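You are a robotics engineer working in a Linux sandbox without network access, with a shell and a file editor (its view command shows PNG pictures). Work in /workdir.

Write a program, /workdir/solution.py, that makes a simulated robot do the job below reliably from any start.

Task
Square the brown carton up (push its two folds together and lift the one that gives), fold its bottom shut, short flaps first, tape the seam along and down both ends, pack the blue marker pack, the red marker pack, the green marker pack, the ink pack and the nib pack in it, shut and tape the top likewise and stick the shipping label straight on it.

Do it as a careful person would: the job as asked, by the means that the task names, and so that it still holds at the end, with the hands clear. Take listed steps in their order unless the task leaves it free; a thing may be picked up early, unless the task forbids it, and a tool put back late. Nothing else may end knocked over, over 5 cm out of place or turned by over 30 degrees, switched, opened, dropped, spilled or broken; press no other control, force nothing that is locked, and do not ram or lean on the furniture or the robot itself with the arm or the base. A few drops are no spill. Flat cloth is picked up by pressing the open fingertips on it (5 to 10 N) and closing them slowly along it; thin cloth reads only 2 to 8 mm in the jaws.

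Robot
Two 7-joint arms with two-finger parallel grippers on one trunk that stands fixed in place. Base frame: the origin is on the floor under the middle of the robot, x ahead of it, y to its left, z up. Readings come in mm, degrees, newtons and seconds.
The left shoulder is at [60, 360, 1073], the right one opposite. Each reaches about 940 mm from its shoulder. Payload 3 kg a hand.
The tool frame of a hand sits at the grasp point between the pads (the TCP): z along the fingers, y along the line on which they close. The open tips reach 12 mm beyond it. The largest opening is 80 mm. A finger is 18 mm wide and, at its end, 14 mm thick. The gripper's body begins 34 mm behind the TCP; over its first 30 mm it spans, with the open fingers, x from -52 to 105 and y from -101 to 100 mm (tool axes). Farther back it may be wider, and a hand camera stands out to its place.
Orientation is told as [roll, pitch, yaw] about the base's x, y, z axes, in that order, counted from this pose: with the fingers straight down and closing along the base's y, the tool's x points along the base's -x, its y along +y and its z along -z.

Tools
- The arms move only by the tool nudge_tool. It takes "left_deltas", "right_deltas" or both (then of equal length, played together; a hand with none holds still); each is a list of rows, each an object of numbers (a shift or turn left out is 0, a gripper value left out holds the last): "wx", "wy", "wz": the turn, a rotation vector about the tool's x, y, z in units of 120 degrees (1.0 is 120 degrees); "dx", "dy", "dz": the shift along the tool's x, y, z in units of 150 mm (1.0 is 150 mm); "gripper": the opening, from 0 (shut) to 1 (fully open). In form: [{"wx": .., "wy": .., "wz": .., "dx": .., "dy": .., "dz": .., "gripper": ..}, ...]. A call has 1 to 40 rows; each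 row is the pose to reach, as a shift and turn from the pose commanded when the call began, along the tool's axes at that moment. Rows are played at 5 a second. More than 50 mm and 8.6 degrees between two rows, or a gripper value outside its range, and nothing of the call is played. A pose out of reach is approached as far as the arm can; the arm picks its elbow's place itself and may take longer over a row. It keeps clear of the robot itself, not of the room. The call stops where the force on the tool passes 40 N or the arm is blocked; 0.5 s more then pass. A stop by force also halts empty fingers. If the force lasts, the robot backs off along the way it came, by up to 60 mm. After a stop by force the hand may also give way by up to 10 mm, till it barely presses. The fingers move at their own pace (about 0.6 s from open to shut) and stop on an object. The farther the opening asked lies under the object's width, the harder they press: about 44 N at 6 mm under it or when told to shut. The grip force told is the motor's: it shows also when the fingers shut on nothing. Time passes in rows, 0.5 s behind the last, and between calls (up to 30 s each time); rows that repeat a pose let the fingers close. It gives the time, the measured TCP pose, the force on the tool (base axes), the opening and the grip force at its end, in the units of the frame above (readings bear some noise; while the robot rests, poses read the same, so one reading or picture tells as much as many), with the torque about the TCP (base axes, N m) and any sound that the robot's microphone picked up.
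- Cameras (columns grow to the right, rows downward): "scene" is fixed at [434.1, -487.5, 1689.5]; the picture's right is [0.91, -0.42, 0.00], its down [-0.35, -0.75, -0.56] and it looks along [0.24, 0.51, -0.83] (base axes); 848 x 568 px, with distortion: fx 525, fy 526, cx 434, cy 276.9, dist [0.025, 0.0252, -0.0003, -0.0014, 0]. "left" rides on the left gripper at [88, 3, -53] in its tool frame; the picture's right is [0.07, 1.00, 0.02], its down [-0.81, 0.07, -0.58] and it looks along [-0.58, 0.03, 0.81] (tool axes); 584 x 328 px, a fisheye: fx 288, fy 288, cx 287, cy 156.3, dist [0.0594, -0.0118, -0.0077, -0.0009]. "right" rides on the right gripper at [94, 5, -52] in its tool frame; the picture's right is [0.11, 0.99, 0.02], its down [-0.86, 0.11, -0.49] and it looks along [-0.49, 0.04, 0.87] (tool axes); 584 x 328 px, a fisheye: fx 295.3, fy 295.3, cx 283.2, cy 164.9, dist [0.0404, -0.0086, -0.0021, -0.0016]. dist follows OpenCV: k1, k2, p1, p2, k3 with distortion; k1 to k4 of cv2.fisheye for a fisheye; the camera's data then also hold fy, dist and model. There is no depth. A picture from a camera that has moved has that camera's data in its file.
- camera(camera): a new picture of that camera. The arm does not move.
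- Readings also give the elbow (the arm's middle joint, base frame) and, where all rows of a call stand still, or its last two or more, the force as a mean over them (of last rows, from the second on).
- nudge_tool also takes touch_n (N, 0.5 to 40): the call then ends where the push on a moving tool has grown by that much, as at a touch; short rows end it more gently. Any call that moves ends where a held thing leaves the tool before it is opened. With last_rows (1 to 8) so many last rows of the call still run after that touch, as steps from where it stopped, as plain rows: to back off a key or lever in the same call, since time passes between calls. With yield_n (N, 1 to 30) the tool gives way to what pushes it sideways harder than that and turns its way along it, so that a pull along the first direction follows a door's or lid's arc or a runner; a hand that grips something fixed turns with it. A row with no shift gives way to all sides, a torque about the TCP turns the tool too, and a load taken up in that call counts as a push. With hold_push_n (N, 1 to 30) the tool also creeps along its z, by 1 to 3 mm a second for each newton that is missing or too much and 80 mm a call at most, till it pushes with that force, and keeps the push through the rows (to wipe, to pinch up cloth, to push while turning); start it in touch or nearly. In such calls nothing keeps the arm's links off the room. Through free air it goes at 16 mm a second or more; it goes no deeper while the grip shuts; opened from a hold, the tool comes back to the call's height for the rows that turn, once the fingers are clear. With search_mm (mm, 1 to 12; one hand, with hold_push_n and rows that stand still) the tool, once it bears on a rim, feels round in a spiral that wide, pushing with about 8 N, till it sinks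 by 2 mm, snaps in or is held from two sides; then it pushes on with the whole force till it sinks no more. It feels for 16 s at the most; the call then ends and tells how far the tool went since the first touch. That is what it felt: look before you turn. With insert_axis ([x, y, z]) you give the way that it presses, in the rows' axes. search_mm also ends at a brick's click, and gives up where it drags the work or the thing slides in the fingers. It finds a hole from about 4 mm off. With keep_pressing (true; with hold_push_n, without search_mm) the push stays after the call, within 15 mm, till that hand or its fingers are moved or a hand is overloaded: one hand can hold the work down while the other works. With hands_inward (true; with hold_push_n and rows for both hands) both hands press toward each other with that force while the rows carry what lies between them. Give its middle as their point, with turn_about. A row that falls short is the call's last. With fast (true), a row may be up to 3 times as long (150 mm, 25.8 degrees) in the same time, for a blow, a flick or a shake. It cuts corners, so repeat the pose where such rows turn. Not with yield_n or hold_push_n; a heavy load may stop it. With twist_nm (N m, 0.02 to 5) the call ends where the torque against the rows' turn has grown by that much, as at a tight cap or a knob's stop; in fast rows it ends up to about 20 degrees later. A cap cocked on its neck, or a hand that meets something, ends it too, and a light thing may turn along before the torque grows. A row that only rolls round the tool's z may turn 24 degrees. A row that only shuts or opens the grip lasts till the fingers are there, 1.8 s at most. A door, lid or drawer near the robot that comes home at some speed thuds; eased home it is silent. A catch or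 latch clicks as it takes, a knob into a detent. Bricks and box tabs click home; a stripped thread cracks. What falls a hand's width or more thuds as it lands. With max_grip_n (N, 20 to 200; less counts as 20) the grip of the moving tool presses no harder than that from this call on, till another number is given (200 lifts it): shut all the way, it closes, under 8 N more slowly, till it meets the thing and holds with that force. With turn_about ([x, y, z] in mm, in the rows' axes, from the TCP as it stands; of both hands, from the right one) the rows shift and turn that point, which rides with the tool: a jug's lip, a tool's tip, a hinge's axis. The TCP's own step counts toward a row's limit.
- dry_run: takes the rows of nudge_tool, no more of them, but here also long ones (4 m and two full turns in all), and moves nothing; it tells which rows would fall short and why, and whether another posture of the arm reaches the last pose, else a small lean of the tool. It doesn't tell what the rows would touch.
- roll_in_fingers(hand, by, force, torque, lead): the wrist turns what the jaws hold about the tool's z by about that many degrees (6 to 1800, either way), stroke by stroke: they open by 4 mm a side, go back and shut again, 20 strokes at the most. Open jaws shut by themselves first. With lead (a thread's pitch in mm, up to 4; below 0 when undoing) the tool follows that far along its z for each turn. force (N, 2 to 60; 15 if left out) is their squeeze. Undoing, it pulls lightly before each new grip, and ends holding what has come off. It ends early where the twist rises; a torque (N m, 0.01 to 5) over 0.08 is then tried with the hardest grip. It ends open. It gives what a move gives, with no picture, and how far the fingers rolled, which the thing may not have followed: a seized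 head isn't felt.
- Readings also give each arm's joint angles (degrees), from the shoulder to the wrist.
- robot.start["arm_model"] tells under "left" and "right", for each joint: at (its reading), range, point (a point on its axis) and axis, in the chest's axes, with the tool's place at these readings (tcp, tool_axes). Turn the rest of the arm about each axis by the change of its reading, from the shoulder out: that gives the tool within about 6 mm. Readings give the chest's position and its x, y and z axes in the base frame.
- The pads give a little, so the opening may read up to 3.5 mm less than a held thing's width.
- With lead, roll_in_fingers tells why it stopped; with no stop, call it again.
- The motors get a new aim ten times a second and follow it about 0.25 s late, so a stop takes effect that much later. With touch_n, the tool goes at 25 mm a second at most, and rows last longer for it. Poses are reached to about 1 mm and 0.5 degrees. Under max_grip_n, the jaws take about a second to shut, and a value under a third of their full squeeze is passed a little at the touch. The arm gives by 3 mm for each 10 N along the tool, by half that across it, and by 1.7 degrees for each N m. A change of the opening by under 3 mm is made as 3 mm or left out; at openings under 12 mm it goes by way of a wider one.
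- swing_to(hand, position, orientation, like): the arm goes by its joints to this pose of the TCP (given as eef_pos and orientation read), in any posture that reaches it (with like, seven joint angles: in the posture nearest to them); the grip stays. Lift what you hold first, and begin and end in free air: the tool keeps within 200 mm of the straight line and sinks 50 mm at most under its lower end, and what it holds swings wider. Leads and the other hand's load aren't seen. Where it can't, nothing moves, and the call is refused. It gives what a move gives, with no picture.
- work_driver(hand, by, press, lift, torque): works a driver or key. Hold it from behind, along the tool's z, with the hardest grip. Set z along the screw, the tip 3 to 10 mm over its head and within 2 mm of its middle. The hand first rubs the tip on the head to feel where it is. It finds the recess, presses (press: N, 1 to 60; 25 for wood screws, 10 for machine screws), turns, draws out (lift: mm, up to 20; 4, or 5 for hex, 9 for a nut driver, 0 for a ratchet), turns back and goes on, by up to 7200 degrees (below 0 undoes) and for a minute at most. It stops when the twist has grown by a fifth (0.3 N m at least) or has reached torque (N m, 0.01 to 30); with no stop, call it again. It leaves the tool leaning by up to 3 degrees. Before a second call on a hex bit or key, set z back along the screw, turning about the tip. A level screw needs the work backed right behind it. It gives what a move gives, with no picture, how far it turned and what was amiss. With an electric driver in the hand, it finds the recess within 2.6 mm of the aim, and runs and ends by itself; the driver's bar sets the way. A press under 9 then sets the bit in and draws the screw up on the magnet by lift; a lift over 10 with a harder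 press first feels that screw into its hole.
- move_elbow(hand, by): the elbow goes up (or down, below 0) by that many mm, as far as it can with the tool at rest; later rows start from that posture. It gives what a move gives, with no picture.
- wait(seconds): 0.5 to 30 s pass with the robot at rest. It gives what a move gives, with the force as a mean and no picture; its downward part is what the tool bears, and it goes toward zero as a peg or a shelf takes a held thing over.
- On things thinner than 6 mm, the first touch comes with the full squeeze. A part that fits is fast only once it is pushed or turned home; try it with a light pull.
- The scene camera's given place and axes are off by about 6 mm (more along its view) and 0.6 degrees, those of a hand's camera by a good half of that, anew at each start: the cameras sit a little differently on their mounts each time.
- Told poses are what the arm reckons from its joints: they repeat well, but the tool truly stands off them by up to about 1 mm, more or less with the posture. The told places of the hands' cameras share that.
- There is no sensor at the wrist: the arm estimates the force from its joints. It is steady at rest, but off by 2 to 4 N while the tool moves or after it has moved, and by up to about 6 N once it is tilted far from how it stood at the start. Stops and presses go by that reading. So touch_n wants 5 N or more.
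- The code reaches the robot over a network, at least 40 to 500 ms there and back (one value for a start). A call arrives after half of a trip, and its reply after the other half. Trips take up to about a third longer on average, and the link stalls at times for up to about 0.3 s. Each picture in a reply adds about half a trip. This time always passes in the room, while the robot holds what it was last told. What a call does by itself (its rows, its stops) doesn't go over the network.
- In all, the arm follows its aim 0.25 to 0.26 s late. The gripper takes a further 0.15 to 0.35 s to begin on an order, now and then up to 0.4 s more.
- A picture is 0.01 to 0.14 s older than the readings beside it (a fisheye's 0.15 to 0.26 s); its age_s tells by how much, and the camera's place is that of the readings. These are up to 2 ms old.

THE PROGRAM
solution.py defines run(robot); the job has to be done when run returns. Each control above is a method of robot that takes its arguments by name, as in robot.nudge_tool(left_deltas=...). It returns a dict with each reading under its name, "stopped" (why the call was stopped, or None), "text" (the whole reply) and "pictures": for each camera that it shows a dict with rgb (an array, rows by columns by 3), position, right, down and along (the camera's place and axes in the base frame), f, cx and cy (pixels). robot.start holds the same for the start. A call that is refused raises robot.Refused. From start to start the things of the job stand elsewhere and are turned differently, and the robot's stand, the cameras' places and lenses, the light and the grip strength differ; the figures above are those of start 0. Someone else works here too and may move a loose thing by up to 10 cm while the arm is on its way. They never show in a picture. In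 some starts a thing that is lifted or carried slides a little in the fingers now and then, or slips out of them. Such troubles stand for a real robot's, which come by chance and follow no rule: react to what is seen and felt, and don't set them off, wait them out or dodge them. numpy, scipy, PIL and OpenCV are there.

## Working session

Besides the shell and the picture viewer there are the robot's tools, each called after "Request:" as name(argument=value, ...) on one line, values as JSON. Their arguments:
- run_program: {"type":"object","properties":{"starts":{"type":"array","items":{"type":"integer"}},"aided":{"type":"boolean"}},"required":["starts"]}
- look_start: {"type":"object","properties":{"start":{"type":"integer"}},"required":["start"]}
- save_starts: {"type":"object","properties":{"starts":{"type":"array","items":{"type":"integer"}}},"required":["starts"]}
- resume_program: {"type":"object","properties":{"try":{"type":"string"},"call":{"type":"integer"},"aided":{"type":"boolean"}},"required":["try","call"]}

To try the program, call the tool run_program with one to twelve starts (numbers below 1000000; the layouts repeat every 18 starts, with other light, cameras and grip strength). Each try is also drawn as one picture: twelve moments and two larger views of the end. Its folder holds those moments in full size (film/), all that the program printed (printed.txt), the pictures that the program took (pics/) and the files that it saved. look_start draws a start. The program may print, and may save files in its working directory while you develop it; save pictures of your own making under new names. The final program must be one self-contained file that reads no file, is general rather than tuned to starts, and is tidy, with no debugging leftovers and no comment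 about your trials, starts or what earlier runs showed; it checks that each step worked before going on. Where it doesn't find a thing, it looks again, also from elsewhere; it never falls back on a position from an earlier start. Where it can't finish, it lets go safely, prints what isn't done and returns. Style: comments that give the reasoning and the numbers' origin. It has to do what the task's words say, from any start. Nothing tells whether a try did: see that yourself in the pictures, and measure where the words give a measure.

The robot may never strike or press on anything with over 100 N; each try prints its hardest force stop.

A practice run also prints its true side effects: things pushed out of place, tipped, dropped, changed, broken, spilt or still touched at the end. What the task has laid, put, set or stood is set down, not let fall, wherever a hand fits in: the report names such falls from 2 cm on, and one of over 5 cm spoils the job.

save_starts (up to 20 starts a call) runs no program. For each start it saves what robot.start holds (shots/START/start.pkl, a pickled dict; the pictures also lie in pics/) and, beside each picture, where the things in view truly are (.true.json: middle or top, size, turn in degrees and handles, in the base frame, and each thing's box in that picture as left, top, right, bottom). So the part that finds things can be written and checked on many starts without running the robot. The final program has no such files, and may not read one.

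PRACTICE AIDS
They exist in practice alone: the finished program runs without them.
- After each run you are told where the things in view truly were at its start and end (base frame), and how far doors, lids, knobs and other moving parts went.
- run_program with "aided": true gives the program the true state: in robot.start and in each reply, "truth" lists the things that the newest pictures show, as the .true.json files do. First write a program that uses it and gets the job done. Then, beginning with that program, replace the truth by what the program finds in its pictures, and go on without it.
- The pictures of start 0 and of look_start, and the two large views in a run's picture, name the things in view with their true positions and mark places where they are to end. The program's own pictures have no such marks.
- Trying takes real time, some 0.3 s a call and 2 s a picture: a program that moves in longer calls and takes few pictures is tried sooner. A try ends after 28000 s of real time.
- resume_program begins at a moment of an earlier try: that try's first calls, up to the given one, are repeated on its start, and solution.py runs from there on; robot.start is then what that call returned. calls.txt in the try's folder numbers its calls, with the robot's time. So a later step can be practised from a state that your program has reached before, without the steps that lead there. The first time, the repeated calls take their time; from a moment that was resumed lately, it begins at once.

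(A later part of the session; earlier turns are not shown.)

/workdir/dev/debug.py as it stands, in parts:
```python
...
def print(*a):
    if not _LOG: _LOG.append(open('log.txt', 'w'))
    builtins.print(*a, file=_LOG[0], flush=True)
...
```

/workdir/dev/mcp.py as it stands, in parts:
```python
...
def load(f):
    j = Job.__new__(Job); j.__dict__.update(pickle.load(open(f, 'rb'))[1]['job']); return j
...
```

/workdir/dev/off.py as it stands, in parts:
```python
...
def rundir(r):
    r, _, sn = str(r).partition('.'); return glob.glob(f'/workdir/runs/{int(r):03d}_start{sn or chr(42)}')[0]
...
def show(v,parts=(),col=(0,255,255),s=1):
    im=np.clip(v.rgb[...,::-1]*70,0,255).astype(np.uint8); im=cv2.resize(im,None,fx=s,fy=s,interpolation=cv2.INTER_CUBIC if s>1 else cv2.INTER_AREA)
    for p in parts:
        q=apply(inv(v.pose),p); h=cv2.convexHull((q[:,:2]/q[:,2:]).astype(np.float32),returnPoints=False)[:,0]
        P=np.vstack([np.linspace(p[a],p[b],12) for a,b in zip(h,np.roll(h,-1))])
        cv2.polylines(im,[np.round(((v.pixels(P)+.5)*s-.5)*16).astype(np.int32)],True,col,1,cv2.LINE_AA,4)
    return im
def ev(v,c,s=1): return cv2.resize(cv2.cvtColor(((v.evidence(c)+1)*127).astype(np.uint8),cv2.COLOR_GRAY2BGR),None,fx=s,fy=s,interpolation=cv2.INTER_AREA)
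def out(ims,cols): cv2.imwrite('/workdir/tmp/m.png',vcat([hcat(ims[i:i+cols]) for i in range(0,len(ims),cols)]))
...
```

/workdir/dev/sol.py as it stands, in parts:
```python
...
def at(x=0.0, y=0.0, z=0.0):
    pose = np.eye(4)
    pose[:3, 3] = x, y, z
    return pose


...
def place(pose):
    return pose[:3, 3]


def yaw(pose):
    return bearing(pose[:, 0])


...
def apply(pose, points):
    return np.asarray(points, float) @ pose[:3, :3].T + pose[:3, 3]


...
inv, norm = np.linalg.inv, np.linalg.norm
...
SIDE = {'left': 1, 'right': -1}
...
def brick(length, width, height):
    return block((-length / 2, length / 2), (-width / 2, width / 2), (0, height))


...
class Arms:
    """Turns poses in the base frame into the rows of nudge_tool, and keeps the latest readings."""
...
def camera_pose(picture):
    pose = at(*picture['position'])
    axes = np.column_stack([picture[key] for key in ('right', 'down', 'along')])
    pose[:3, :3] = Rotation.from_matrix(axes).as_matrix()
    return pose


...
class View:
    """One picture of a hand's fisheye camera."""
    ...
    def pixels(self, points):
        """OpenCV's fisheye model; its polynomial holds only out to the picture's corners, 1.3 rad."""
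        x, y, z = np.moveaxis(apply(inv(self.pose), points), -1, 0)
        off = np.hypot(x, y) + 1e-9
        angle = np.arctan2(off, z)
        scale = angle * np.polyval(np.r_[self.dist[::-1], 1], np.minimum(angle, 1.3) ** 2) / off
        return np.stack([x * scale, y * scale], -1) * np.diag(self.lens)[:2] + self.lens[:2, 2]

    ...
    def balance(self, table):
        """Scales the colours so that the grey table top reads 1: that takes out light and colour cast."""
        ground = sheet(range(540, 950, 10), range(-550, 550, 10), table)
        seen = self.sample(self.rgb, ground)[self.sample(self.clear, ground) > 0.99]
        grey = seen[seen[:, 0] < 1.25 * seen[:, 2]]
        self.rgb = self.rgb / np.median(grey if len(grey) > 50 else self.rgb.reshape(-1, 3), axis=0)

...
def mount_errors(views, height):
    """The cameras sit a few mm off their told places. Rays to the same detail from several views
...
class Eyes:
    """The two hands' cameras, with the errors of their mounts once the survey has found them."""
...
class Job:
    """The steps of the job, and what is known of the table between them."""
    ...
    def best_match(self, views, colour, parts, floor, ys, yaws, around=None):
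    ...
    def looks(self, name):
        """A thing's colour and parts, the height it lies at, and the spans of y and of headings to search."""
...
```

```bash
cd /workdir; grep -n "def \|^class " dev/src/50_job.py; cat dev/tc.py; cat dev/off.py
```

```text
13:class Job:
16:    def __init__(self, robot):
32:    def steps(self):
33:        def shutting(side):
53:    def work(self):
61:    def attempt(self, name, step, sidestep=0):
72:    def back_off(self):
76:        def lower(hand):
80:        def release(hand):
90:    def travel(self, goals, hang=0, **options):
93:        def raised(hand, pose):
113:    def rest(self, *hands):
116:    def pinch(self, hand, pose):
122:    def let_go(self, hand, gap=30):
126:    def drag(self, hand, tips, shift):
136:    def look(self, aims):
142:    def watch(self, height, hands=SIDE):
148:    def look_twice(self, hand, target, distance):
153:    def find(self, names, hand, distance, *other_looks):
156:        def near_by():  # aimed a little short, since the fingers hide the far part of the picture
175:    def locate(self, views, name, around=None):
185:    def fallen_guns(self, views):
192:    def best_match(self, views, colour, parts, floor, ys, yaws, around=None):
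203:    def confirm(self, name, *hands):
212:    def looks(self, name):
226:    def obstacles(self, *but):
231:    def on_table(self, points):
235:    def survey(self):
260:    def measure(self, views, name):
268:    def room_at_folds(self, flat):
277:    def make_room(self):
282:        def merit(goal):  # enough room, nothing brushed on the way, and no longer a way than needed
296:    def square_up(self):
318:        def lift(stages, hands=SIDE):
337:    def find_tube(self):
339:        def shape(x, y, heading, angle):
351:    def station(self, heading, needs, keep_free=()):
357:        def merit(box):
368:    def folding_station(self):
375:    def stand_up(self):
382:    def stand(self, flap, hold):
396:    def find_box(self):
398:        def shape(x, y, heading, *longs):
411:    def fold_shorts(self):
428:    def hold_shorts_down(self):
441:    def fold_longs(self):
447:        def roll(side, start, end):
451:        def crease(side):
454:            def tips(angle, up=0):
482:    def turn_box(self):
499:    def gun_place(self, obstacles, way, enough=6):
503:        def room(gun):
512:        def merit(gun):  # enough room, and no longer a way than needed
520:    def around_gun(self):
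523:    def grip_gun(self, grip):
534:    def slide_gun(self, goal):
538:        def way(spot, higher, turn=0):
541:        def room(ends):
560:    def find_gun(self):
564:    def clear_gun(self, way):
574:    def turn_gun(self):
593:    def tip_gun(self):
603:    def fetch_gun(self):
616:    def take_gun(self):
624:    def carry_gun(self, *stops):
630:    def roll(self, *stops, step=4, twist=0):
635:    def tape_end(self, end, depths, lean):
638:        def push():
652:    def tape(self):
692:    def put_gun(self):
706:    def return_gun(self):
716:    def tape_seam(self):
735:    def tumble(self):
737:        def both(box, gap):
740:        def turning(tilt, height):
756:    def stand_upright(self):
763:    def fold_out(self):
769:        def strokes(angles):
784:    def size(self, name):
787:    def hindrances(self, *but):
792:    def best_grip(self, name, shifting=False, without=None, shift=at()):
811:    def find_packs(self):
815:    def look_in(self):
818:    def in_box(self, pose):
821:    def pick(self, name, shifting=False):
833:    def shift_pack(self, name, keep_free):
839:        def merit(shift):  # room to set it down and to take it again, and no longer a way than needed
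858:    def free_pack(self, name):
860:        def room(pack, without=None):
870:    def stow(self, name):
888:    def pack(self, name):
897:    def label_place(self):
901:    def take_label(self):
911:    def lay_label(self):
928:    def find_label(self):
929:        def label(x, y, heading):
938:    def press_label(self):
950:def run(robot):
"""collect tape views of final-build runs -> tmp/tapeviews.pkl"""
from tv import *
import pickle, os
from multiprocessing import Pool
def one(d):
    s = d.split('start')[-1]; st = pickle.load(open(f'/workdir/shots/{s}/start.pkl', 'rb'))
    class R: start = st
    arms = Arms(R); mount = Eyes(R, arms).mount
    tr = json.load(open(f'/workdir/shots/{s}/pics/000_scene.true.json')); tr = tr['things'] if isinstance(tr, dict) else tr
    table = min(x['foot_top_z'][0] for x in tr if 'pack' in x['name'])
    def view(n, table):
        h = n.split('_')[-1]; p = json.load(open(n + '.json')); p['rgb'] = cv2.imread(n + '.png')[..., ::-1]
        v = View(h, p, camera_pose(p) @ inv(mount[h]), 80); v.balance(table); return v
    names = [f[:-5] for f in sorted(glob.glob(d + '/pics/0[0-9][0-9]_*.json'))][3:13]
    err = mount_errors([view(n, 740) for n in names], 760)
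    out = []
    for k, pair in enumerate(tape_views(d)):
        al = [f[:-5] for f in sorted(glob.glob(d + '/pics/*.json'), key=lambda f: int(f.split('/')[-1].split('_')[0]))]; i = al.index(pair[0])
        vs = [view(n, table) for n in (*pair, al[i - 2], al[i - 1])]
        hand = vs[0].pose @ inv(mount['left']); lid = at(*place(hand)) @ rz(yaw(hand @ inv(TAPE_VIEWS['left']))) @ at(*-place(TAPE_VIEWS['left']))
        for v in vs: v.pose = v.pose @ err[v.hand]
        if abs(place(lid)[2] - table - 178.7) < 6 or abs(place(lid)[2] - table - 107.7) < 6: out.append((f'{s}.{k}', vs, lid))
    return out
if __name__ == '__main__':
    ds = [d for r in sys.argv[1:] for d in sorted(glob.glob(f'/workdir/runs/{r}_*'))]
    with Pool(4) as p: res = sum(p.map(one, ds), [])
    pickle.dump(res, open('/workdir/tmp/tapeviews.pkl', 'wb')); print(len(res))
"""offline helpers: views of a run"""
import sys; sys.path.insert(0,'/workdir/dev')
from sol import *
import pickle, glob, json, time
from tools import hcat, vcat
np.set_printoptions(precision=1, suppress=True, linewidth=200)
def rundir(r):
    r, _, sn = str(r).partition('.'); return glob.glob(f'/workdir/runs/{int(r):03d}_start{sn or chr(42)}')[0]
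def shots(r):
    out=[]
    with open(rundir(r)+'/shots.pkl','rb') as f:
        while True:
            try: out.append(pickle.load(f))
            except EOFError: return out
def state(r,i=None):
    fs=sorted(glob.glob(rundir(r)+'/state*.pkl'),key=lambda f:int(f.split('state')[-1][:-4]))
    return pickle.load(open(fs[-1] if i is None else rundir(r)+f'/state{i}.pkl','rb'))[1]
def mkview(s,st,table=None,raw=False):
    p=dict(s['pic']); p['rgb']=cv2.imdecode(p['png'],1); h=s['hand']
    v=View(h,p,camera_pose(p)@inv(st['eyes']['mount'][h]),s['gap'])
    if not raw: v.pose=v.pose@st['eyes']['error'][h]
    v.balance(table or st['job']['table']); v.s=s
    return v
def show(v,parts=(),col=(0,255,255),s=1):
    im=np.clip(v.rgb[...,::-1]*70,0,255).astype(np.uint8); im=cv2.resize(im,None,fx=s,fy=s,interpolation=cv2.INTER_CUBIC if s>1 else cv2.INTER_AREA)
    for p in parts:
        q=apply(inv(v.pose),p); h=cv2.convexHull((q[:,:2]/q[:,2:]).astype(np.float32),returnPoints=False)[:,0]
        P=np.vstack([np.linspace(p[a],p[b],12) for a,b in zip(h,np.roll(h,-1))])
        cv2.polylines(im,[np.round(((v.pixels(P)+.5)*s-.5)*16).astype(np.int32)],True,col,1,cv2.LINE_AA,4)
    return im
def ev(v,c,s=1): return cv2.resize(cv2.cvtColor(((v.evidence(c)+1)*127).astype(np.uint8),cv2.COLOR_GRAY2BGR),None,fx=s,fy=s,interpolation=cv2.INTER_AREA)
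def out(ims,cols): cv2.imwrite('/workdir/tmp/m.png',vcat([hcat(ims[i:i+cols]) for i in range(0,len(ims),cols)]))
class FakeRobot:
    start=pickle.load(open('/workdir/shots/6/start.pkl','rb'))
def pview(r, n, st, hand='right'):
    f = rundir(r) + f'/pics/{n:03d}_{hand}'; p = json.load(open(f + '.json')); p['rgb'] = cv2.imread(f + '.png')[..., ::-1]
    v = View(hand, p, camera_pose(p) @ inv(st['eyes']['mount'][hand]), 80); v.pose = v.pose @ st['eyes']['error'][hand]; v.balance(st['job']['table']); return v
```

```bash
cd /workdir; sed -n 1,267p dev/src/50_job.py
```

```text
# ------------------------------------------------------------------------------------- the job

# The seam's headings. Across the table, each hand has one end of the carton to itself. For taping
# it points at the robot, as the right wrist can hold the gun upright only from the side.
ACROSS, ALONG = -90, -15
CREASED = 33        # the angle to which a long flap springs back after it has been folded flat
COVERED = (85, 85)  # the short flaps' angles once a long flap lies over their corners
TAPED = (90, 90)    # the angles of either pair of flaps under the tape


class Job:
    """The steps of the job, and what is known of the table between them."""

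    def __init__(self, robot):
        self.arms = Arms(robot)
        self.eyes = Eyes(robot, self.arms)
        self.table = 740.0    # a usual table's height, enough to aim the first pictures; then seen and felt
        self.edge = None      # the table's near edge
        self.scale = 1.0      # the packs' true size over their nominal one
        self.where = {}       # poses of the loose things on the table
        self.box = None       # the carton's pose
        self.hinge = None     # the height of its upper long flaps' hinges, once it stands
        self.longs = (0, 0)   # the angles of its upper long flaps
        self.shorts = (0, 0)  # and of its upper short flaps
        self.gun_home = None  # where the gun lay when it was first taken
        self.gun_slip = 0.0   # how far it has slid down in the fingers
        self.tallest = 80     # the height of the tallest thing on the table; at first the label's feeder
        self.sidestep = 0     # the angle by which all viewpoints are moved round what they look at

    def steps(self):
        def shutting(side):
            return [(f'folding the short {side} flaps', self.fold_shorts),
                    (f'folding the long {side} flaps', self.fold_longs),
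                    (f'turning the {side} seam to the robot', self.turn_box),
                    (f'taping the {side}', self.tape_seam)]

        return [('looking the table over', self.survey),
                ('squaring the carton up', self.square_up),
                ('standing the carton up', self.stand_up),
                *shutting('bottom'),
                ('tipping the carton', self.tumble),
                ('standing the carton on its bottom', self.stand_upright),
                ('folding the long top flaps out', self.fold_out),
                *((f'packing the {name}', lambda name=name: self.pack(name)) for name in PACKS),
                *shutting('top'),
                ('sliding the tape gun to where it lay', self.return_gun),
                ('laying the label on', self.lay_label),
                ('pressing the label down', self.press_label),
                ('taking the hands away', lambda: self.rest(*SIDE))]

    def work(self):
        """Each step gets six attempts; the later ones look from other angles."""
        steps = self.steps()
        while steps and any(self.attempt(*steps[0], sidestep) for sidestep in (0, 0, 15, -15, 0, 25)):
            del steps[0]
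        if steps:
            print('not done:', ', '.join(name for name, _ in steps))

    def attempt(self, name, step, sidestep=0):
        """A step begins with a look and raises a Setback where a check fails, so it can be tried again."""
        self.sidestep = sidestep
        try:
            step()
            return True
        except (Setback, self.arms.robot.Refused) as trouble:
            print(f'{name}: {trouble}')
        self.back_off()
        return False

    def back_off(self):
        """Each hand lowers what it holds until that stands on something, lets go and withdraws."""
        arms = self.arms

        def lower(hand):
            if arms.holds(hand):  # 7 N is just over the error of the force reading
                arms.move({hand: at(z=self.table - place(arms.aim[hand])[2]) @ arms.aim[hand]}, step=3, touch_n=7)

        def release(hand):
            self.let_go(hand, arms.gap(hand) + 8)

        busy = [hand for hand in SIDE if not np.allclose(arms.aim[hand], REST[hand])]
        for action, hand in itertools.product((lower, release, self.rest), busy):
            with contextlib.suppress(Setback, arms.robot.Refused):
                action(hand)

    # -- moving

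    def travel(self, goals, hang=0, **options):
        """Takes hands to their goals (pose, opening): up, across over everything, and down. There is
        room for a load that hangs this far below the fingers, and for the 50 mm that a swing may sink."""
        def raised(hand, pose):
            lowest = hand_points(pose, 80)[:, 2].min() - hang
            return drawn_in(hand, at(z=max(0, self.table + self.tallest + 60 - lowest)) @ pose)

        arms = self.arms
        low = [hand for hand in goals if not np.allclose(raised(hand, arms.aim[hand]), arms.aim[hand])]
        if low:
            arms.move({hand: raised(hand, arms.aim[hand]) for hand in low})
        # The hand whose goal is farther from the other hand goes first.
        for hand in sorted(goals, key=lambda hand: -norm(place(goals[hand][0] - arms.aim[OTHER[hand]]))):
            goal = goals[hand][0]
            start, end = arms.aim[hand], raised(hand, goal)
            before, after = np.array(arms.reply[hand + '_joint angles']), arms.posture(hand, goal)
            if not np.allclose(start, end) and not arms.swing(hand, end, after):
                # A straight way then, turning as the joints would: the shortest turn may run into a stop.
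                turns = {share: arms.tool(hand, before + share * (after - before)) for share in (0.25, 0.5, 0.75)}
                way = [at(*place(blend(start, end, share) - turn)) @ turn for share, turn in turns.items()]
                arms.move({hand: [raised(hand, pose) for pose in way] + [end]})
        arms.move({hand: [(raised(hand, goal), gap), goal] for hand, (goal, gap) in goals.items()}, **options)

    def rest(self, *hands):
        self.travel({hand: (REST[hand], 80) for hand in hands})

    def pinch(self, hand, pose):
        self.arms.move({hand: pose}, step=10, settle=1)
        if not 0.8 < self.arms.grip(hand, 0) < 2 * CARD:  # the pads give, so the card reads thinner than it is
            self.let_go(hand)
            raise Setback('the fingers missed the flap')

    def let_go(self, hand, gap=30):
        self.arms.grip(hand, gap)
        self.arms.move({hand: self.arms.aim[hand] @ at(z=-50)}, step=15)

    def drag(self, hand, tips, shift):
        """Presses the open fingertips on a thing with about 10 N and slides it over the table."""
        self.arms.move({hand: at(z=40) @ tips})
        self.arms.move({hand: at(z=10) @ tips}, step=8, settle=2)
        self.arms.press(hand, DOWNWARD, 4, 20)
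        self.arms.move({hand: shift @ self.arms.aim[hand]}, step=8, turn=2, settle=2)
        self.arms.move({hand: at(z=50) @ shift @ tips})

    # -- looking

    def look(self, aims):
        """aims: for each hand its attitude, the point that its camera is to look at, and from how far."""
        self.travel({hand: (self.eyes.viewpoint(hand, rz(self.sidestep) @ attitude, target, distance), 80)
                     for hand, (attitude, target, distance) in aims.items()}, settle=3)
        return [self.eyes.shoot(hand, self.table) for hand in aims]

    def watch(self, height, hands=SIDE):
        """Looks at the carton from high on the hand's own side. The hand's heading there is the middle
        of its last joint's range, so every work pose is reached from it by the shortest turn."""
        target = place(self.box) + (0, 0, height)
        return self.look({hand: (rz(-60 * SIDE[hand]) @ ry(-height / 10) @ DOWN, target, 480) for hand in hands})

    def look_twice(self, hand, target, distance):
        """From two sides, as the fingers or a neighbour may hide a part of a thing from one."""
        return [self.look({hand: (rz(heading * SIDE[hand]) @ ry(10) @ DOWN, target, distance)})[0]
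                for heading in (-90, -20)]

    def find(self, names, hand, distance, *other_looks):
        """Looks where these things were, and elsewhere for any that is missing. A thing that has
        moved gets a second look from near by."""
        def near_by():  # aimed a little short, since the fingers hide the far part of the picture
            return self.look_twice(hand, before.mean(0) * (0.92, 1, 1), distance)

        self.rest(OTHER[hand])
        all_round = [lambda x=x, y=y: self.look_twice(hand, (x, y * SIDE[hand], self.table), 480)
                     for x, y in ((680, 380), (850, 200), (620, 80))]  # these cover the arm's reach
        for _ in range(3):
            before, missing = np.array([place(self.where[name]) for name in names]), set(names)
            for look in (near_by, *other_looks, *all_round):
                views = look() if missing else []
                for name in sorted(missing):
                    with contextlib.suppress(Setback):
                        self.where[name] = self.locate(views, name)
                        missing.remove(name)
            if missing:
                raise Setback(f'the {min(missing)} is not to be found')
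            if np.allclose(before, [place(self.where[name]) for name in names], atol=60):
                return

    def locate(self, views, name, around=None):
        """Finds a thing that lies on the table: anywhere on its side, or within 150 mm of a pose.
        A match of 0.35 means that two thirds of its outline show its colour, 0.8 nine tenths."""
        match, pose = self.best_match(views, *self.looks(name), around)
        if name == 'tape gun' and match < 0.8:
            match, pose = max(self.fallen_guns(views), key=lambda found: found[0])
        if match < 0.35:
            raise Setback(f'the {name} is not to be seen')
        return pose

    def fallen_guns(self, views):
        """The best match for each way the gun can rest. Its red handle tells its tape from the carton."""
        for rest in GUN_RESTS:
            parts = [HANDLE, ROLL, ROLLER] if rest[2, 2] > -0.5 else BESIDE_PLATE
            match, pose = self.best_match(views, 'red or brown', placed(rest, parts), *self.looks('tape gun')[2:])
            yield match * (showing(views, 'red', pose @ rest, HANDLE) > 0.3), pose @ rest

    def best_match(self, views, colour, parts, floor, ys, yaws, around=None):
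        xs = (430, 1130)
        if around is not None:
            xs, ys = ((c - 270, c + 270) for c in place(around)[:2])
        contrast, *guess = search(views, colour, parts, floor, xs, ys, yaws)
        (x, y, heading), match = fit(views, colour, lambda x, y, heading: placed(at(x, y, floor) @ rz(heading), parts),
                                     np.array(guess, float), np.array([5, 5, 3]))
        if colour == 'white' and contrast < 1.35:  # the corner of a larger white thing gives 1.1
            match = 0
        return match, at(x, y, floor) @ rz(heading)

    def confirm(self, name, *hands):
        """A last look before the hand goes down, as someone may have moved the thing meanwhile."""
        views, (colour, parts, *_) = [self.eyes.shoot(hand, self.table) for hand in hands], self.looks(name)
        old = self.where.get(name, self.box)
        new, outline = self.locate(views, name, old), np.vstack(parts)
        gain = showing(views, colour, new, outline) - showing(views, colour, old, outline)
        if norm(place(new - old)) > 10 and gain > 0.1:  # a single picture may be off by up to 10 mm
            raise Setback(f'the {name} has been moved')

    def looks(self, name):
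        """A thing's colour and parts, the height it lies at, and the spans of y and of headings to search."""
        if name == 'flat carton':
            return 'brown', FLAT, self.table, (-450, 500), range(-45, 46, 5)
        if name == 'tape gun':
            return 'red', [HUB, HANDLE], self.table, (-750, 100), range(-180, 180, 5)
        if name == 'label':
            return 'white', [LABEL], self.table + 75, (-680, -150), range(-60, 61, 6)
        colour, size = PACKS[name]
        corners = brick(*size) * self.scale
        # The white pack's sides, in shade, are as grey as the table: only its top counts.
        parts = [corners[1::2] if colour == 'white' else corners]
        return colour, parts, self.table, (min(place(self.box)[1] - 90, 0), 700), range(0, 180, 10)

    def obstacles(self, *but):
        shapes = {name: [brick(*size) * self.scale] for name, (_, size) in PACKS.items()}
        shapes.update({'tape gun': GUN, 'label': [FEEDER, LABEL]})
        return [(pose, part) for name, pose in self.where.items() if name not in but for part in shapes[name]]

    def on_table(self, points):
        """How far all these points lie behind the table's near edge."""
        return apply(inv(self.edge), points)[:, 0].min()

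    def survey(self):
        """Five pictures by each hand, turned well apart. They overlap on the printed packs, which
        serve to check both cameras. Each aim: heading, pitch, roll, y looked at, distance."""
        rounds = [((0, 0, 0, 300, 430), (0, 0, 0, -300, 430)),
                  ((45, 0, 0, 300, 450), (-45, 0, 0, -380, 450)),
                  ((-90, 0, 0, 180, 450), (90, 30, 0, -350, 380)),
                  ((-90, 35, 0, 380, 350), (90, 0, 0, -50, 430)),
                  ((-20, 0, -25, 280, 420), (50, -10, 0, 200, 450))]
        views = []
        for aims in rounds:
            views += self.look({hand: (rz(heading) @ ry(pitch) @ rx(roll) @ DOWN, (750, y, self.table), distance)
                                for hand, (heading, pitch, roll, y, distance) in zip(SIDE, aims)})
        errors = mount_errors(views, self.table + 20)
        self.eyes.error = {hand: self.eyes.error[hand] @ errors[hand] for hand in SIDE}
        for view in views:
            view.pose = view.pose @ errors[view.hand]
        flat = self.locate(views, 'flat carton')
        # The carton's outline fits all the views at one height only, which is the table's.
        (x, y, self.table, heading), _ = fit(views, 'brown', lambda x, y, z, turn: placed(at(x, y, z) @ rz(turn), FLAT),
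                                             np.r_[place(flat), yaw(flat)], np.array([4, 4, 6, 1]))
        self.box = at(x, y, self.table) @ rz(heading)
        self.edge = near_edge(views, self.table)
        self.scale = np.median([self.measure(views, name) for name in PACKS if name != 'nib pack'])
        self.where = {name: self.locate(views, name) for name in (*PACKS, 'tape gun', 'label')}

    def measure(self, views, name):
        """A pack's true size over its nominal one."""
        pose, (colour, size) = self.locate(views, name), PACKS[name]
        return fit(views, colour, lambda x, y, scale: [apply(pose @ at(x, y), brick(*size) * scale)],
                   np.array([0, 0, 1.0]), np.array([2, 2, 0.04]))[0][2]

    # -- squaring up
```

```bash
cd /workdir; sed -n 780,951p dev/src/50_job.py; grep -n -i -A40 "packing" dev/src/40_poses.py | head -90
```

```text
        self.find_box()
        if max(self.longs) > -30:
            raise Setback('a long flap is still upright')

    def size(self, name):
        return np.array(PACKS[name][1]) * self.scale

    def hindrances(self, *but):
        """What a hand at the packs has to keep off: the other things and the open carton."""
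        return self.obstacles(*but) + [(self.box, brick(2 * HALF_L + 10, 2 * HALF_W, self.tallest)),
                                       (self.box, brick(2 * HALF_L, 2 * (HALF_W + FLAP), 145))]

    def best_grip(self, name, shifting=False, without=None, shift=at()):
        """The hold with the most room, as (room in mm, pose, opening). Room is the least of: the play
        of the open jaws, the distance from other things, and what is left of reach and wrist turn.
        It can also be asked for as it would be without a neighbour, or after a shift of the pack."""
        pack, options = shift @ self.where[name], []
        hindrances = self.hindrances(name, without) + [(at(z=-52) @ pack, brick(999, 999, 50))]  # the last is the table
        outward = bearing(place(pack) - SHOULDER['left'])
        for end in (pack, pack @ rz(180)):
            wrist = 160 - abs(wrap(yaw(end) - outward - ELBOW_UP[6]))
            grips = (shifting_grips(self.size(name), outward + 180 - yaw(end)) if shifting
                     else packing_poses(name, self.scale)[:1])
            for grip, play in itertools.product(grips, (6, 4, 3, 2, 1)):
                roll = np.arcsin(abs(grip[2, 1]))  # rolled jaws see the pack wider
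                pose, gap = end @ grip, (self.size(name)[1] + 24 * np.sin(roll)) / np.cos(roll) + 2 * play
                points = np.vstack([hand_points(pose, gap), wrist_points('left', pose)])
                room = min(play, clearance(points, hindrances), spare_reach('left', pose) - 4, wrist)
                options.append((room + wrist / 400, pose, gap))
        return max(options, key=lambda option: option[0])

    def find_packs(self):
        """Looks where they were; if one is missing, into the carton and then all round."""
        self.find([name for name in PACKS if name in self.where], 'left', 360, self.look_in)

    def look_in(self):
        return self.look({'left': (rz(-75) @ ry(22) @ DOWN, place(self.box), 400)})

    def in_box(self, pose):
        return all(abs(place(inv(self.box) @ pose)[:2]) < (HALF_L - 20, HALF_W - 10))

    def pick(self, name, shifting=False):
        """With the gentlest grip, as the packs are light cartons. The opening tells whether it is in the jaws."""
        _, grip, gap = self.best_grip(name, shifting)
        self.travel({'left': (grip @ at(z=-110), 80)}, settle=3)
        self.confirm(name, 'left')
        self.arms.move({'left': (grip @ at(z=-35), gap)}, step=20, settle=1)
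        self.arms.move({'left': grip}, step=5, touch_n=10)
        if abs(self.arms.grip('left', 0, max_grip_n=20) - self.size(name)[1]) > 8 + 10 * shifting:
            raise Setback(f'the fingers missed the {name}')
        self.arms.move({'left': at(z=60) @ grip}, step=12)
        return grip

    def shift_pack(self, name, keep_free):
        """Sets a pack down at the nearest place where the hand can take it as packing needs."""
        start, rim = self.where[name], surface(brick(*self.size(name)))
        hindrances = self.hindrances(name) + keep_free
        grip = self.best_grip(name, shifting=True)[1]

        def merit(shift):  # room to set it down and to take it again, and no longer a way than needed
            points = apply(shift @ start, rim)
            room = min(clearance(points, hindrances) - 14,  # a finger's thickness
                       self.on_table(points) - 10, spare_reach('left', shift @ grip) - 5)
            if room > 0:
                way = at(z=60) @ blend(grip, shift @ grip, 0.5), shift @ grip
                room = min(room, clearance(np.vstack([hand_points(pose, 70) for pose in way]), hindrances),
                           2 * min(self.best_grip(name, shift=shift)[0], 6))
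            return room - 0.01 * norm(place(shift @ start - start)) - 0.02 * abs(yaw(shift))

        ys = np.arange(-160, 520 - place(start)[1], 20)  # up to well short of the table's left end
        shifts = [slid(start, *offset) @ inv(start) for offset in block(range(-360, 121, 20), ys, (-25, 0, 25))]
        shift = max(shifts, key=merit)
        self.pick(name, shifting=True)
        self.arms.move({'left': at(z=60) @ shift @ grip}, step=20)
        self.arms.move({'left': shift @ grip}, step=10, settle=1)
        self.arms.grip('left', self.arms.gap('left') + 12)
        self.where[name] = shift @ start

    def free_pack(self, name):
        """Shifts a pack that cannot be taken as it lies, or else the neighbour that keeps the hand from it."""
        def room(pack, without=None):
            return self.best_grip(pack, True, without)[0]

        others = [other for other in PACKS if other in self.where and other != name]
        gains = {other: min(room(other), room(name, other), 3.5) - 1 for other in others}
        if gains and max(gains.values()) > room(name):
            self.shift_pack(max(gains, key=gains.get), [(self.where[name], brick(*self.size(name) + (0, 160, 0)))])
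        else:
            self.shift_pack(name, [])

    def stow(self, name):
        """Takes a pack as deep into the carton as the hand goes, and opens no wider than the wall allows."""
        for attempt in range(4):
            self.find_packs()
            if self.in_box(self.where[name]):
                return
            if attempt == 3 or self.best_grip(name)[0] > 2.5:
                break
            self.free_pack(name)
        self.pick(name)
        entry, berth = (self.box @ pose for pose in packing_poses(name, self.scale)[1:])
        self.travel({'left': (at(z=80) @ entry, None)}, hang=40)
        self.arms.move({'left': [entry, at(z=30) @ berth]}, step=10)
        self.arms.move({'left': at(z=12) @ berth}, step=4)
        self.arms.move({'left': berth}, step=4, settle=1)
        self.arms.grip('left', self.size(name)[1] + 4, max_grip_n=200)
        self.arms.move({'left': at(z=40) @ berth}, step=6)

    def pack(self, name):
        self.find_box()
        self.stow(name)
        if not self.in_box(self.locate(self.look_in(), name, self.box)):
            raise Setback(f'the {name} is not in the carton')
        del self.where[name]

    # -- labelling

    def label_place(self):
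        """Along the middle of one long flap, as the leaflet shows it."""
        return self.box @ at(0, -34, self.hinge)

    def take_label(self):
        label = self.where['label'] = self.locate(self.look_twice('right', place(self.where['label']), 320), 'label')
        self.travel({'left': (REST['left'], 80), 'right': (label @ at(-35, 0, -14) @ LABEL_PINCH, 26)})
        # The lower finger first lifts the label's edge, which would dig into the shutting pad.
        self.arms.move({'right': [label @ at(z=-14) @ LABEL_PINCH, label @ LABEL_PINCH]}, step=4, settle=1)
        self.arms.grip('right', 0)
        self.arms.move({'right': label @ at(z=100) @ LABEL_PINCH}, step=6, settle=2)
        if not self.arms.holds('right'):
            raise Setback('the label stayed on its feeder')

    def lay_label(self):
        """The hanging end lands first; the hand draws back as it comes down, so that the label lies
        stretched. Two thirds of it are down before the fingers let go."""
        self.find_box()
        self.take_label()
        arms, goal = self.arms, self.label_place()
        self.travel({'right': (goal @ at(18, 0, 85) @ LABEL_PINCH, None)}, hang=40)
        # The hand steepens as it comes down, or the palm would meet the carton's edge.
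        stages = (15, 68, 0), (10, 48, 3), (5, 28, 7), (2, 5, 12)
        way = [goal @ at(ahead, 0, up) @ LABEL_PINCH @ rx(-steeper) for ahead, up, steeper in stages]
        arms.move({'right': way}, step=4, settle=1)
        arms.press('right', DOWNWARD, 2.5, 20)
        arms.grip('right', 6)
        # A pad that is drawn along the label may catch its edge. So the hand turns upright, and opens.
        arms.move({'right': [(goal @ at(along, 0, up) @ ry(-lean) @ rz(90) @ DOWN, gap) for along, up, lean, gap in
                             ((-37, 21, 25, 10), (-29, 19, 0, 16), (-36, 19, 0, 80))]}, step=3, turn=5, settle=4)

    def find_label(self):
        def label(x, y, heading):
            return self.label_place() @ at(x, y) @ rz(heading)

        found, match = fit(self.watch(self.hinge), 'white', lambda *pose: [apply(label(*pose), LABEL)],
                           np.zeros(3), np.array([8, 8, 4]))
        if match < 0.35:
            raise Setback('the label is not on the carton')
        return label(*found)

    def press_label(self):
        """Both fingertips press on each third of it with about 10 N."""
        arms, label = self.arms, self.find_label()
        self.travel({'right': (label @ at(38, 0, 25) @ DOWN, 30)})
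        for along in (38, 0, -38):
            arms.move({'right': [label @ at(along, 0, 25) @ DOWN, label @ at(along, 0, 10) @ DOWN]}, step=5, settle=2)
            arms.press('right', DOWNWARD, 5, 20)
            arms.move({'right': label @ at(along, 0, 25) @ DOWN})
        if abs(yaw(inv(self.box) @ self.find_label())) > 5:
            print('the label is not straight')


def run(robot):
    Job(robot).work()
142:def packing_poses(name, scale):
143-    """The hand on the pack as it lies, going into the carton, and letting go. A marker pack is taken
144-    at a slant, so that its far end has come down when the upright hand is as deep as it gets."""
145-    inset, along, side, heading, below = BERTHS[name]
146-    length, width, height = np.array(PACKS[name][1]) * scale
147-    span = length - inset * scale
148-    above = DEEPEST - 2 * CARD - below * 22 * scale - height
149-    slant = np.degrees(np.arcsin(above / span)) if 'marker' in name else 0
150-    # 47 mm from the middle, the finger's thick root just clears the wall.
151-    berth = at(along, side * (47 - width / 2), DEEPEST) @ rz(heading) @ DOWN
152-    # Side by side, two packs fit only if each is brought right up to its wall once it is inside.
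153-    snug = at() if below else at(-5, 4) @ rz(1)
154-    return at(span - length / 2, 0, height) @ ry(slant) @ DOWN, at(z=50) @ berth, berth @ snug
155-
156-
157-def shifting_grips(size, to_shoulder):
158-    """Holds anywhere along a pack, upright or leaning toward the shoulder for reach. The higher
159-    fingertip stays 8 mm under the pack's top."""
160-    length, width, height = size
161-    for lean, along in itertools.product((0, 7, 14, 20, 25, 30, 40), (0, 0.17, -0.17, 0.34, -0.34)):
162-        roll, pitch = -lean * sin(to_shoulder), lean * cos(to_shoulder)
163-        up = height - 8 + 12 * cos(lean) - abs(width / 2 * sin(roll))
164-        yield at(along * length, 0, up) @ rx(roll) @ ry(pitch) @ DOWN
165-
166-
167-# The left camera sees the top and the near end, the right one the top and the far end.
168-TAPE_VIEWS = {'left': at(-170, 10, 105) @ ry(-12) @ DOWN,
169-              'right': at(205, -105, 150) @ rz(105) @ rx(-15) @ ry(-12) @ DOWN}
170-
171-# The shutting fingers bend the label's free end up by 35 degrees; any flatter, the palm would meet the table.
172-LABEL_PINCH = at(-45, 0, 18) @ ry(-55) @ rz(90) @ DOWN
173-
174-# High on its own side, the last joint in the middle of its range.
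175-REST = {hand: at(450, 400 * side, 1080) @ rz(-45 * side) @ DOWN for hand, side in SIDE.items()}
```

```bash
cd /workdir/dev; cat tv.py; cat > nv.py <<'EOF'
"""views of final-build runs"""
from off import *
import os
class Run:
    def __init__(self, r):
        self.d = d = rundir(r); s = d.split('start')[-1]; st = pickle.load(open(f'/workdir/shots/{s}/start.pkl', 'rb'))
        class R: start = st
        self.R = R; arms = Arms(R); self.mount = Eyes(R, arms).mount
        tr = json.load(open(f'/workdir/shots/{s}/pics/000_scene.true.json')); self.tr = tr = tr['things'] if isinstance(tr, dict) else tr
        self.table = min(x['foot_top_z'][0] for x in tr if 'pack' in x['name'])
        self.names = {int(f.split('/')[-1].split('_')[0]): f[:-5] for f in glob.glob(d + '/pics/*.json') if 'true' not in f}
        cache = f'/workdir/tmp/err_{os.path.basename(d)}.pkl'
        if os.path.exists(cache): self.err = pickle.load(open(cache, 'rb'))
        else:
            self.err = {h: at() for h in SIDE}
            self.err = mount_errors([self.view(n, 740) for n in sorted(self.names)[1:11]], 760); pickle.dump(self.err, open(cache, 'wb'))
    def view(self, k, table=None):
        n = self.names[k]; h = n.split('_')[-1]; p = json.load(open(n + '.json')); p['rgb'] = cv2.imread(n + '.png')[..., ::-1]
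        v = View(h, p, camera_pose(p) @ inv(self.mount[h]), 80); v.tool = camera_pose(p) @ inv(self.mount[h]); v.pose = v.pose @ self.err[h]; v.balance(table or self.table); v.k = k; return v
    def thing(self, name): return next(x for x in self.tr if name in x['name'])
    def job(self):
        j = Job(self.R); j.table = self.table; j.box = at(650, -50, self.table); j.scale = max(self.thing('blue')['size']) / 150; return j
EOF
cat > n1.py <<'EOF'
from nv import *
r = Run('120.230'); print(r.thing('nib'), r.thing('blue'), r.table); j = r.job(); print(j.scale)
ims=[]
for ks in ((587,591),(595,),(705,709),(713,)):
    vs=[r.view(k) for k in ks]
    m,p=j.best_match(vs,*j.looks('nib pack'), None if len(ks)>1 else at(844,297,0)); print(ks,m,place(p),yaw(p))
    for v in vs:
        c=v.pixels(np.array([844,297,r.table+20.])); x,y=(c*4).astype(int)
        def crop(im): return cv2.copyMakeBorder(im,300,300,300,300,0)[y+300-180:y+300+180,x+300-180:x+300+180]
        ims+= [crop(show(v,[apply(p,brick(76,43,41)*j.scale)[1::2]],s=4)),crop(ev(v,'white',4))]
out(ims,4)
EOF
python3 n1.py
```

```text
"""tv.py RUN.START [k...]: tape views"""
import sys, glob, json, numpy as np, cv2
from sol import *
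def tape_views(d):
    P = {f[:-5]: camera_pose(json.load(open(f))) for f in sorted(glob.glob(d + '/pics/*_left.json'), key=lambda f: int(f.split('/')[-1].split('_')[0]))}
    names = list(P); mount = inv(DOWN) @ P[names[0]]
    tape = [n for n in names if norm(turn_of(inv(rz(-15) @ ry(-12) @ DOWN @ mount) @ P[n])) < 7]
    pairs = [(n, n.rsplit('/', 1)[0] + '/%03d_right' % (int(n.split('/')[-1].split('_')[0]) + 1)) for n in tape]
    return [p for p in pairs if glob.glob(p[1] + '.json')]
if __name__ == '__main__':
    rows = []
    for a in sys.argv[1:]:
        r, s, k = a.split('.'); pair = tape_views(f'/workdir/runs/{r}_start{s}')[int(k)]
        rows.append(cv2.putText(np.hstack([cv2.imread(n + '.png') for n in pair]), a, (2, 16), 0, 0.55, (0, 255, 255), 2))
    cv2.imwrite('/workdir/tmp/m.png', np.vstack(rows))Traceback (most recent call last):
  File "/workdir/dev/n1.py", line 2, in <module>
    r = Run('120.230'); print(r.thing('nib'), r.thing('blue'), r.table); j = r.job(); print(j.scale)
                                              ~~~~~~~^^^^^^^^
  File "/workdir/dev/nv.py", line 20, in thing
    def thing(self, name): return next(x for x in self.tr if name in x['name'])
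                                  ~~~~^^^^^^^^^^^^^^^^^^^^^^^^^^^^^^^^^^^^^^^^^
StopIteration
```

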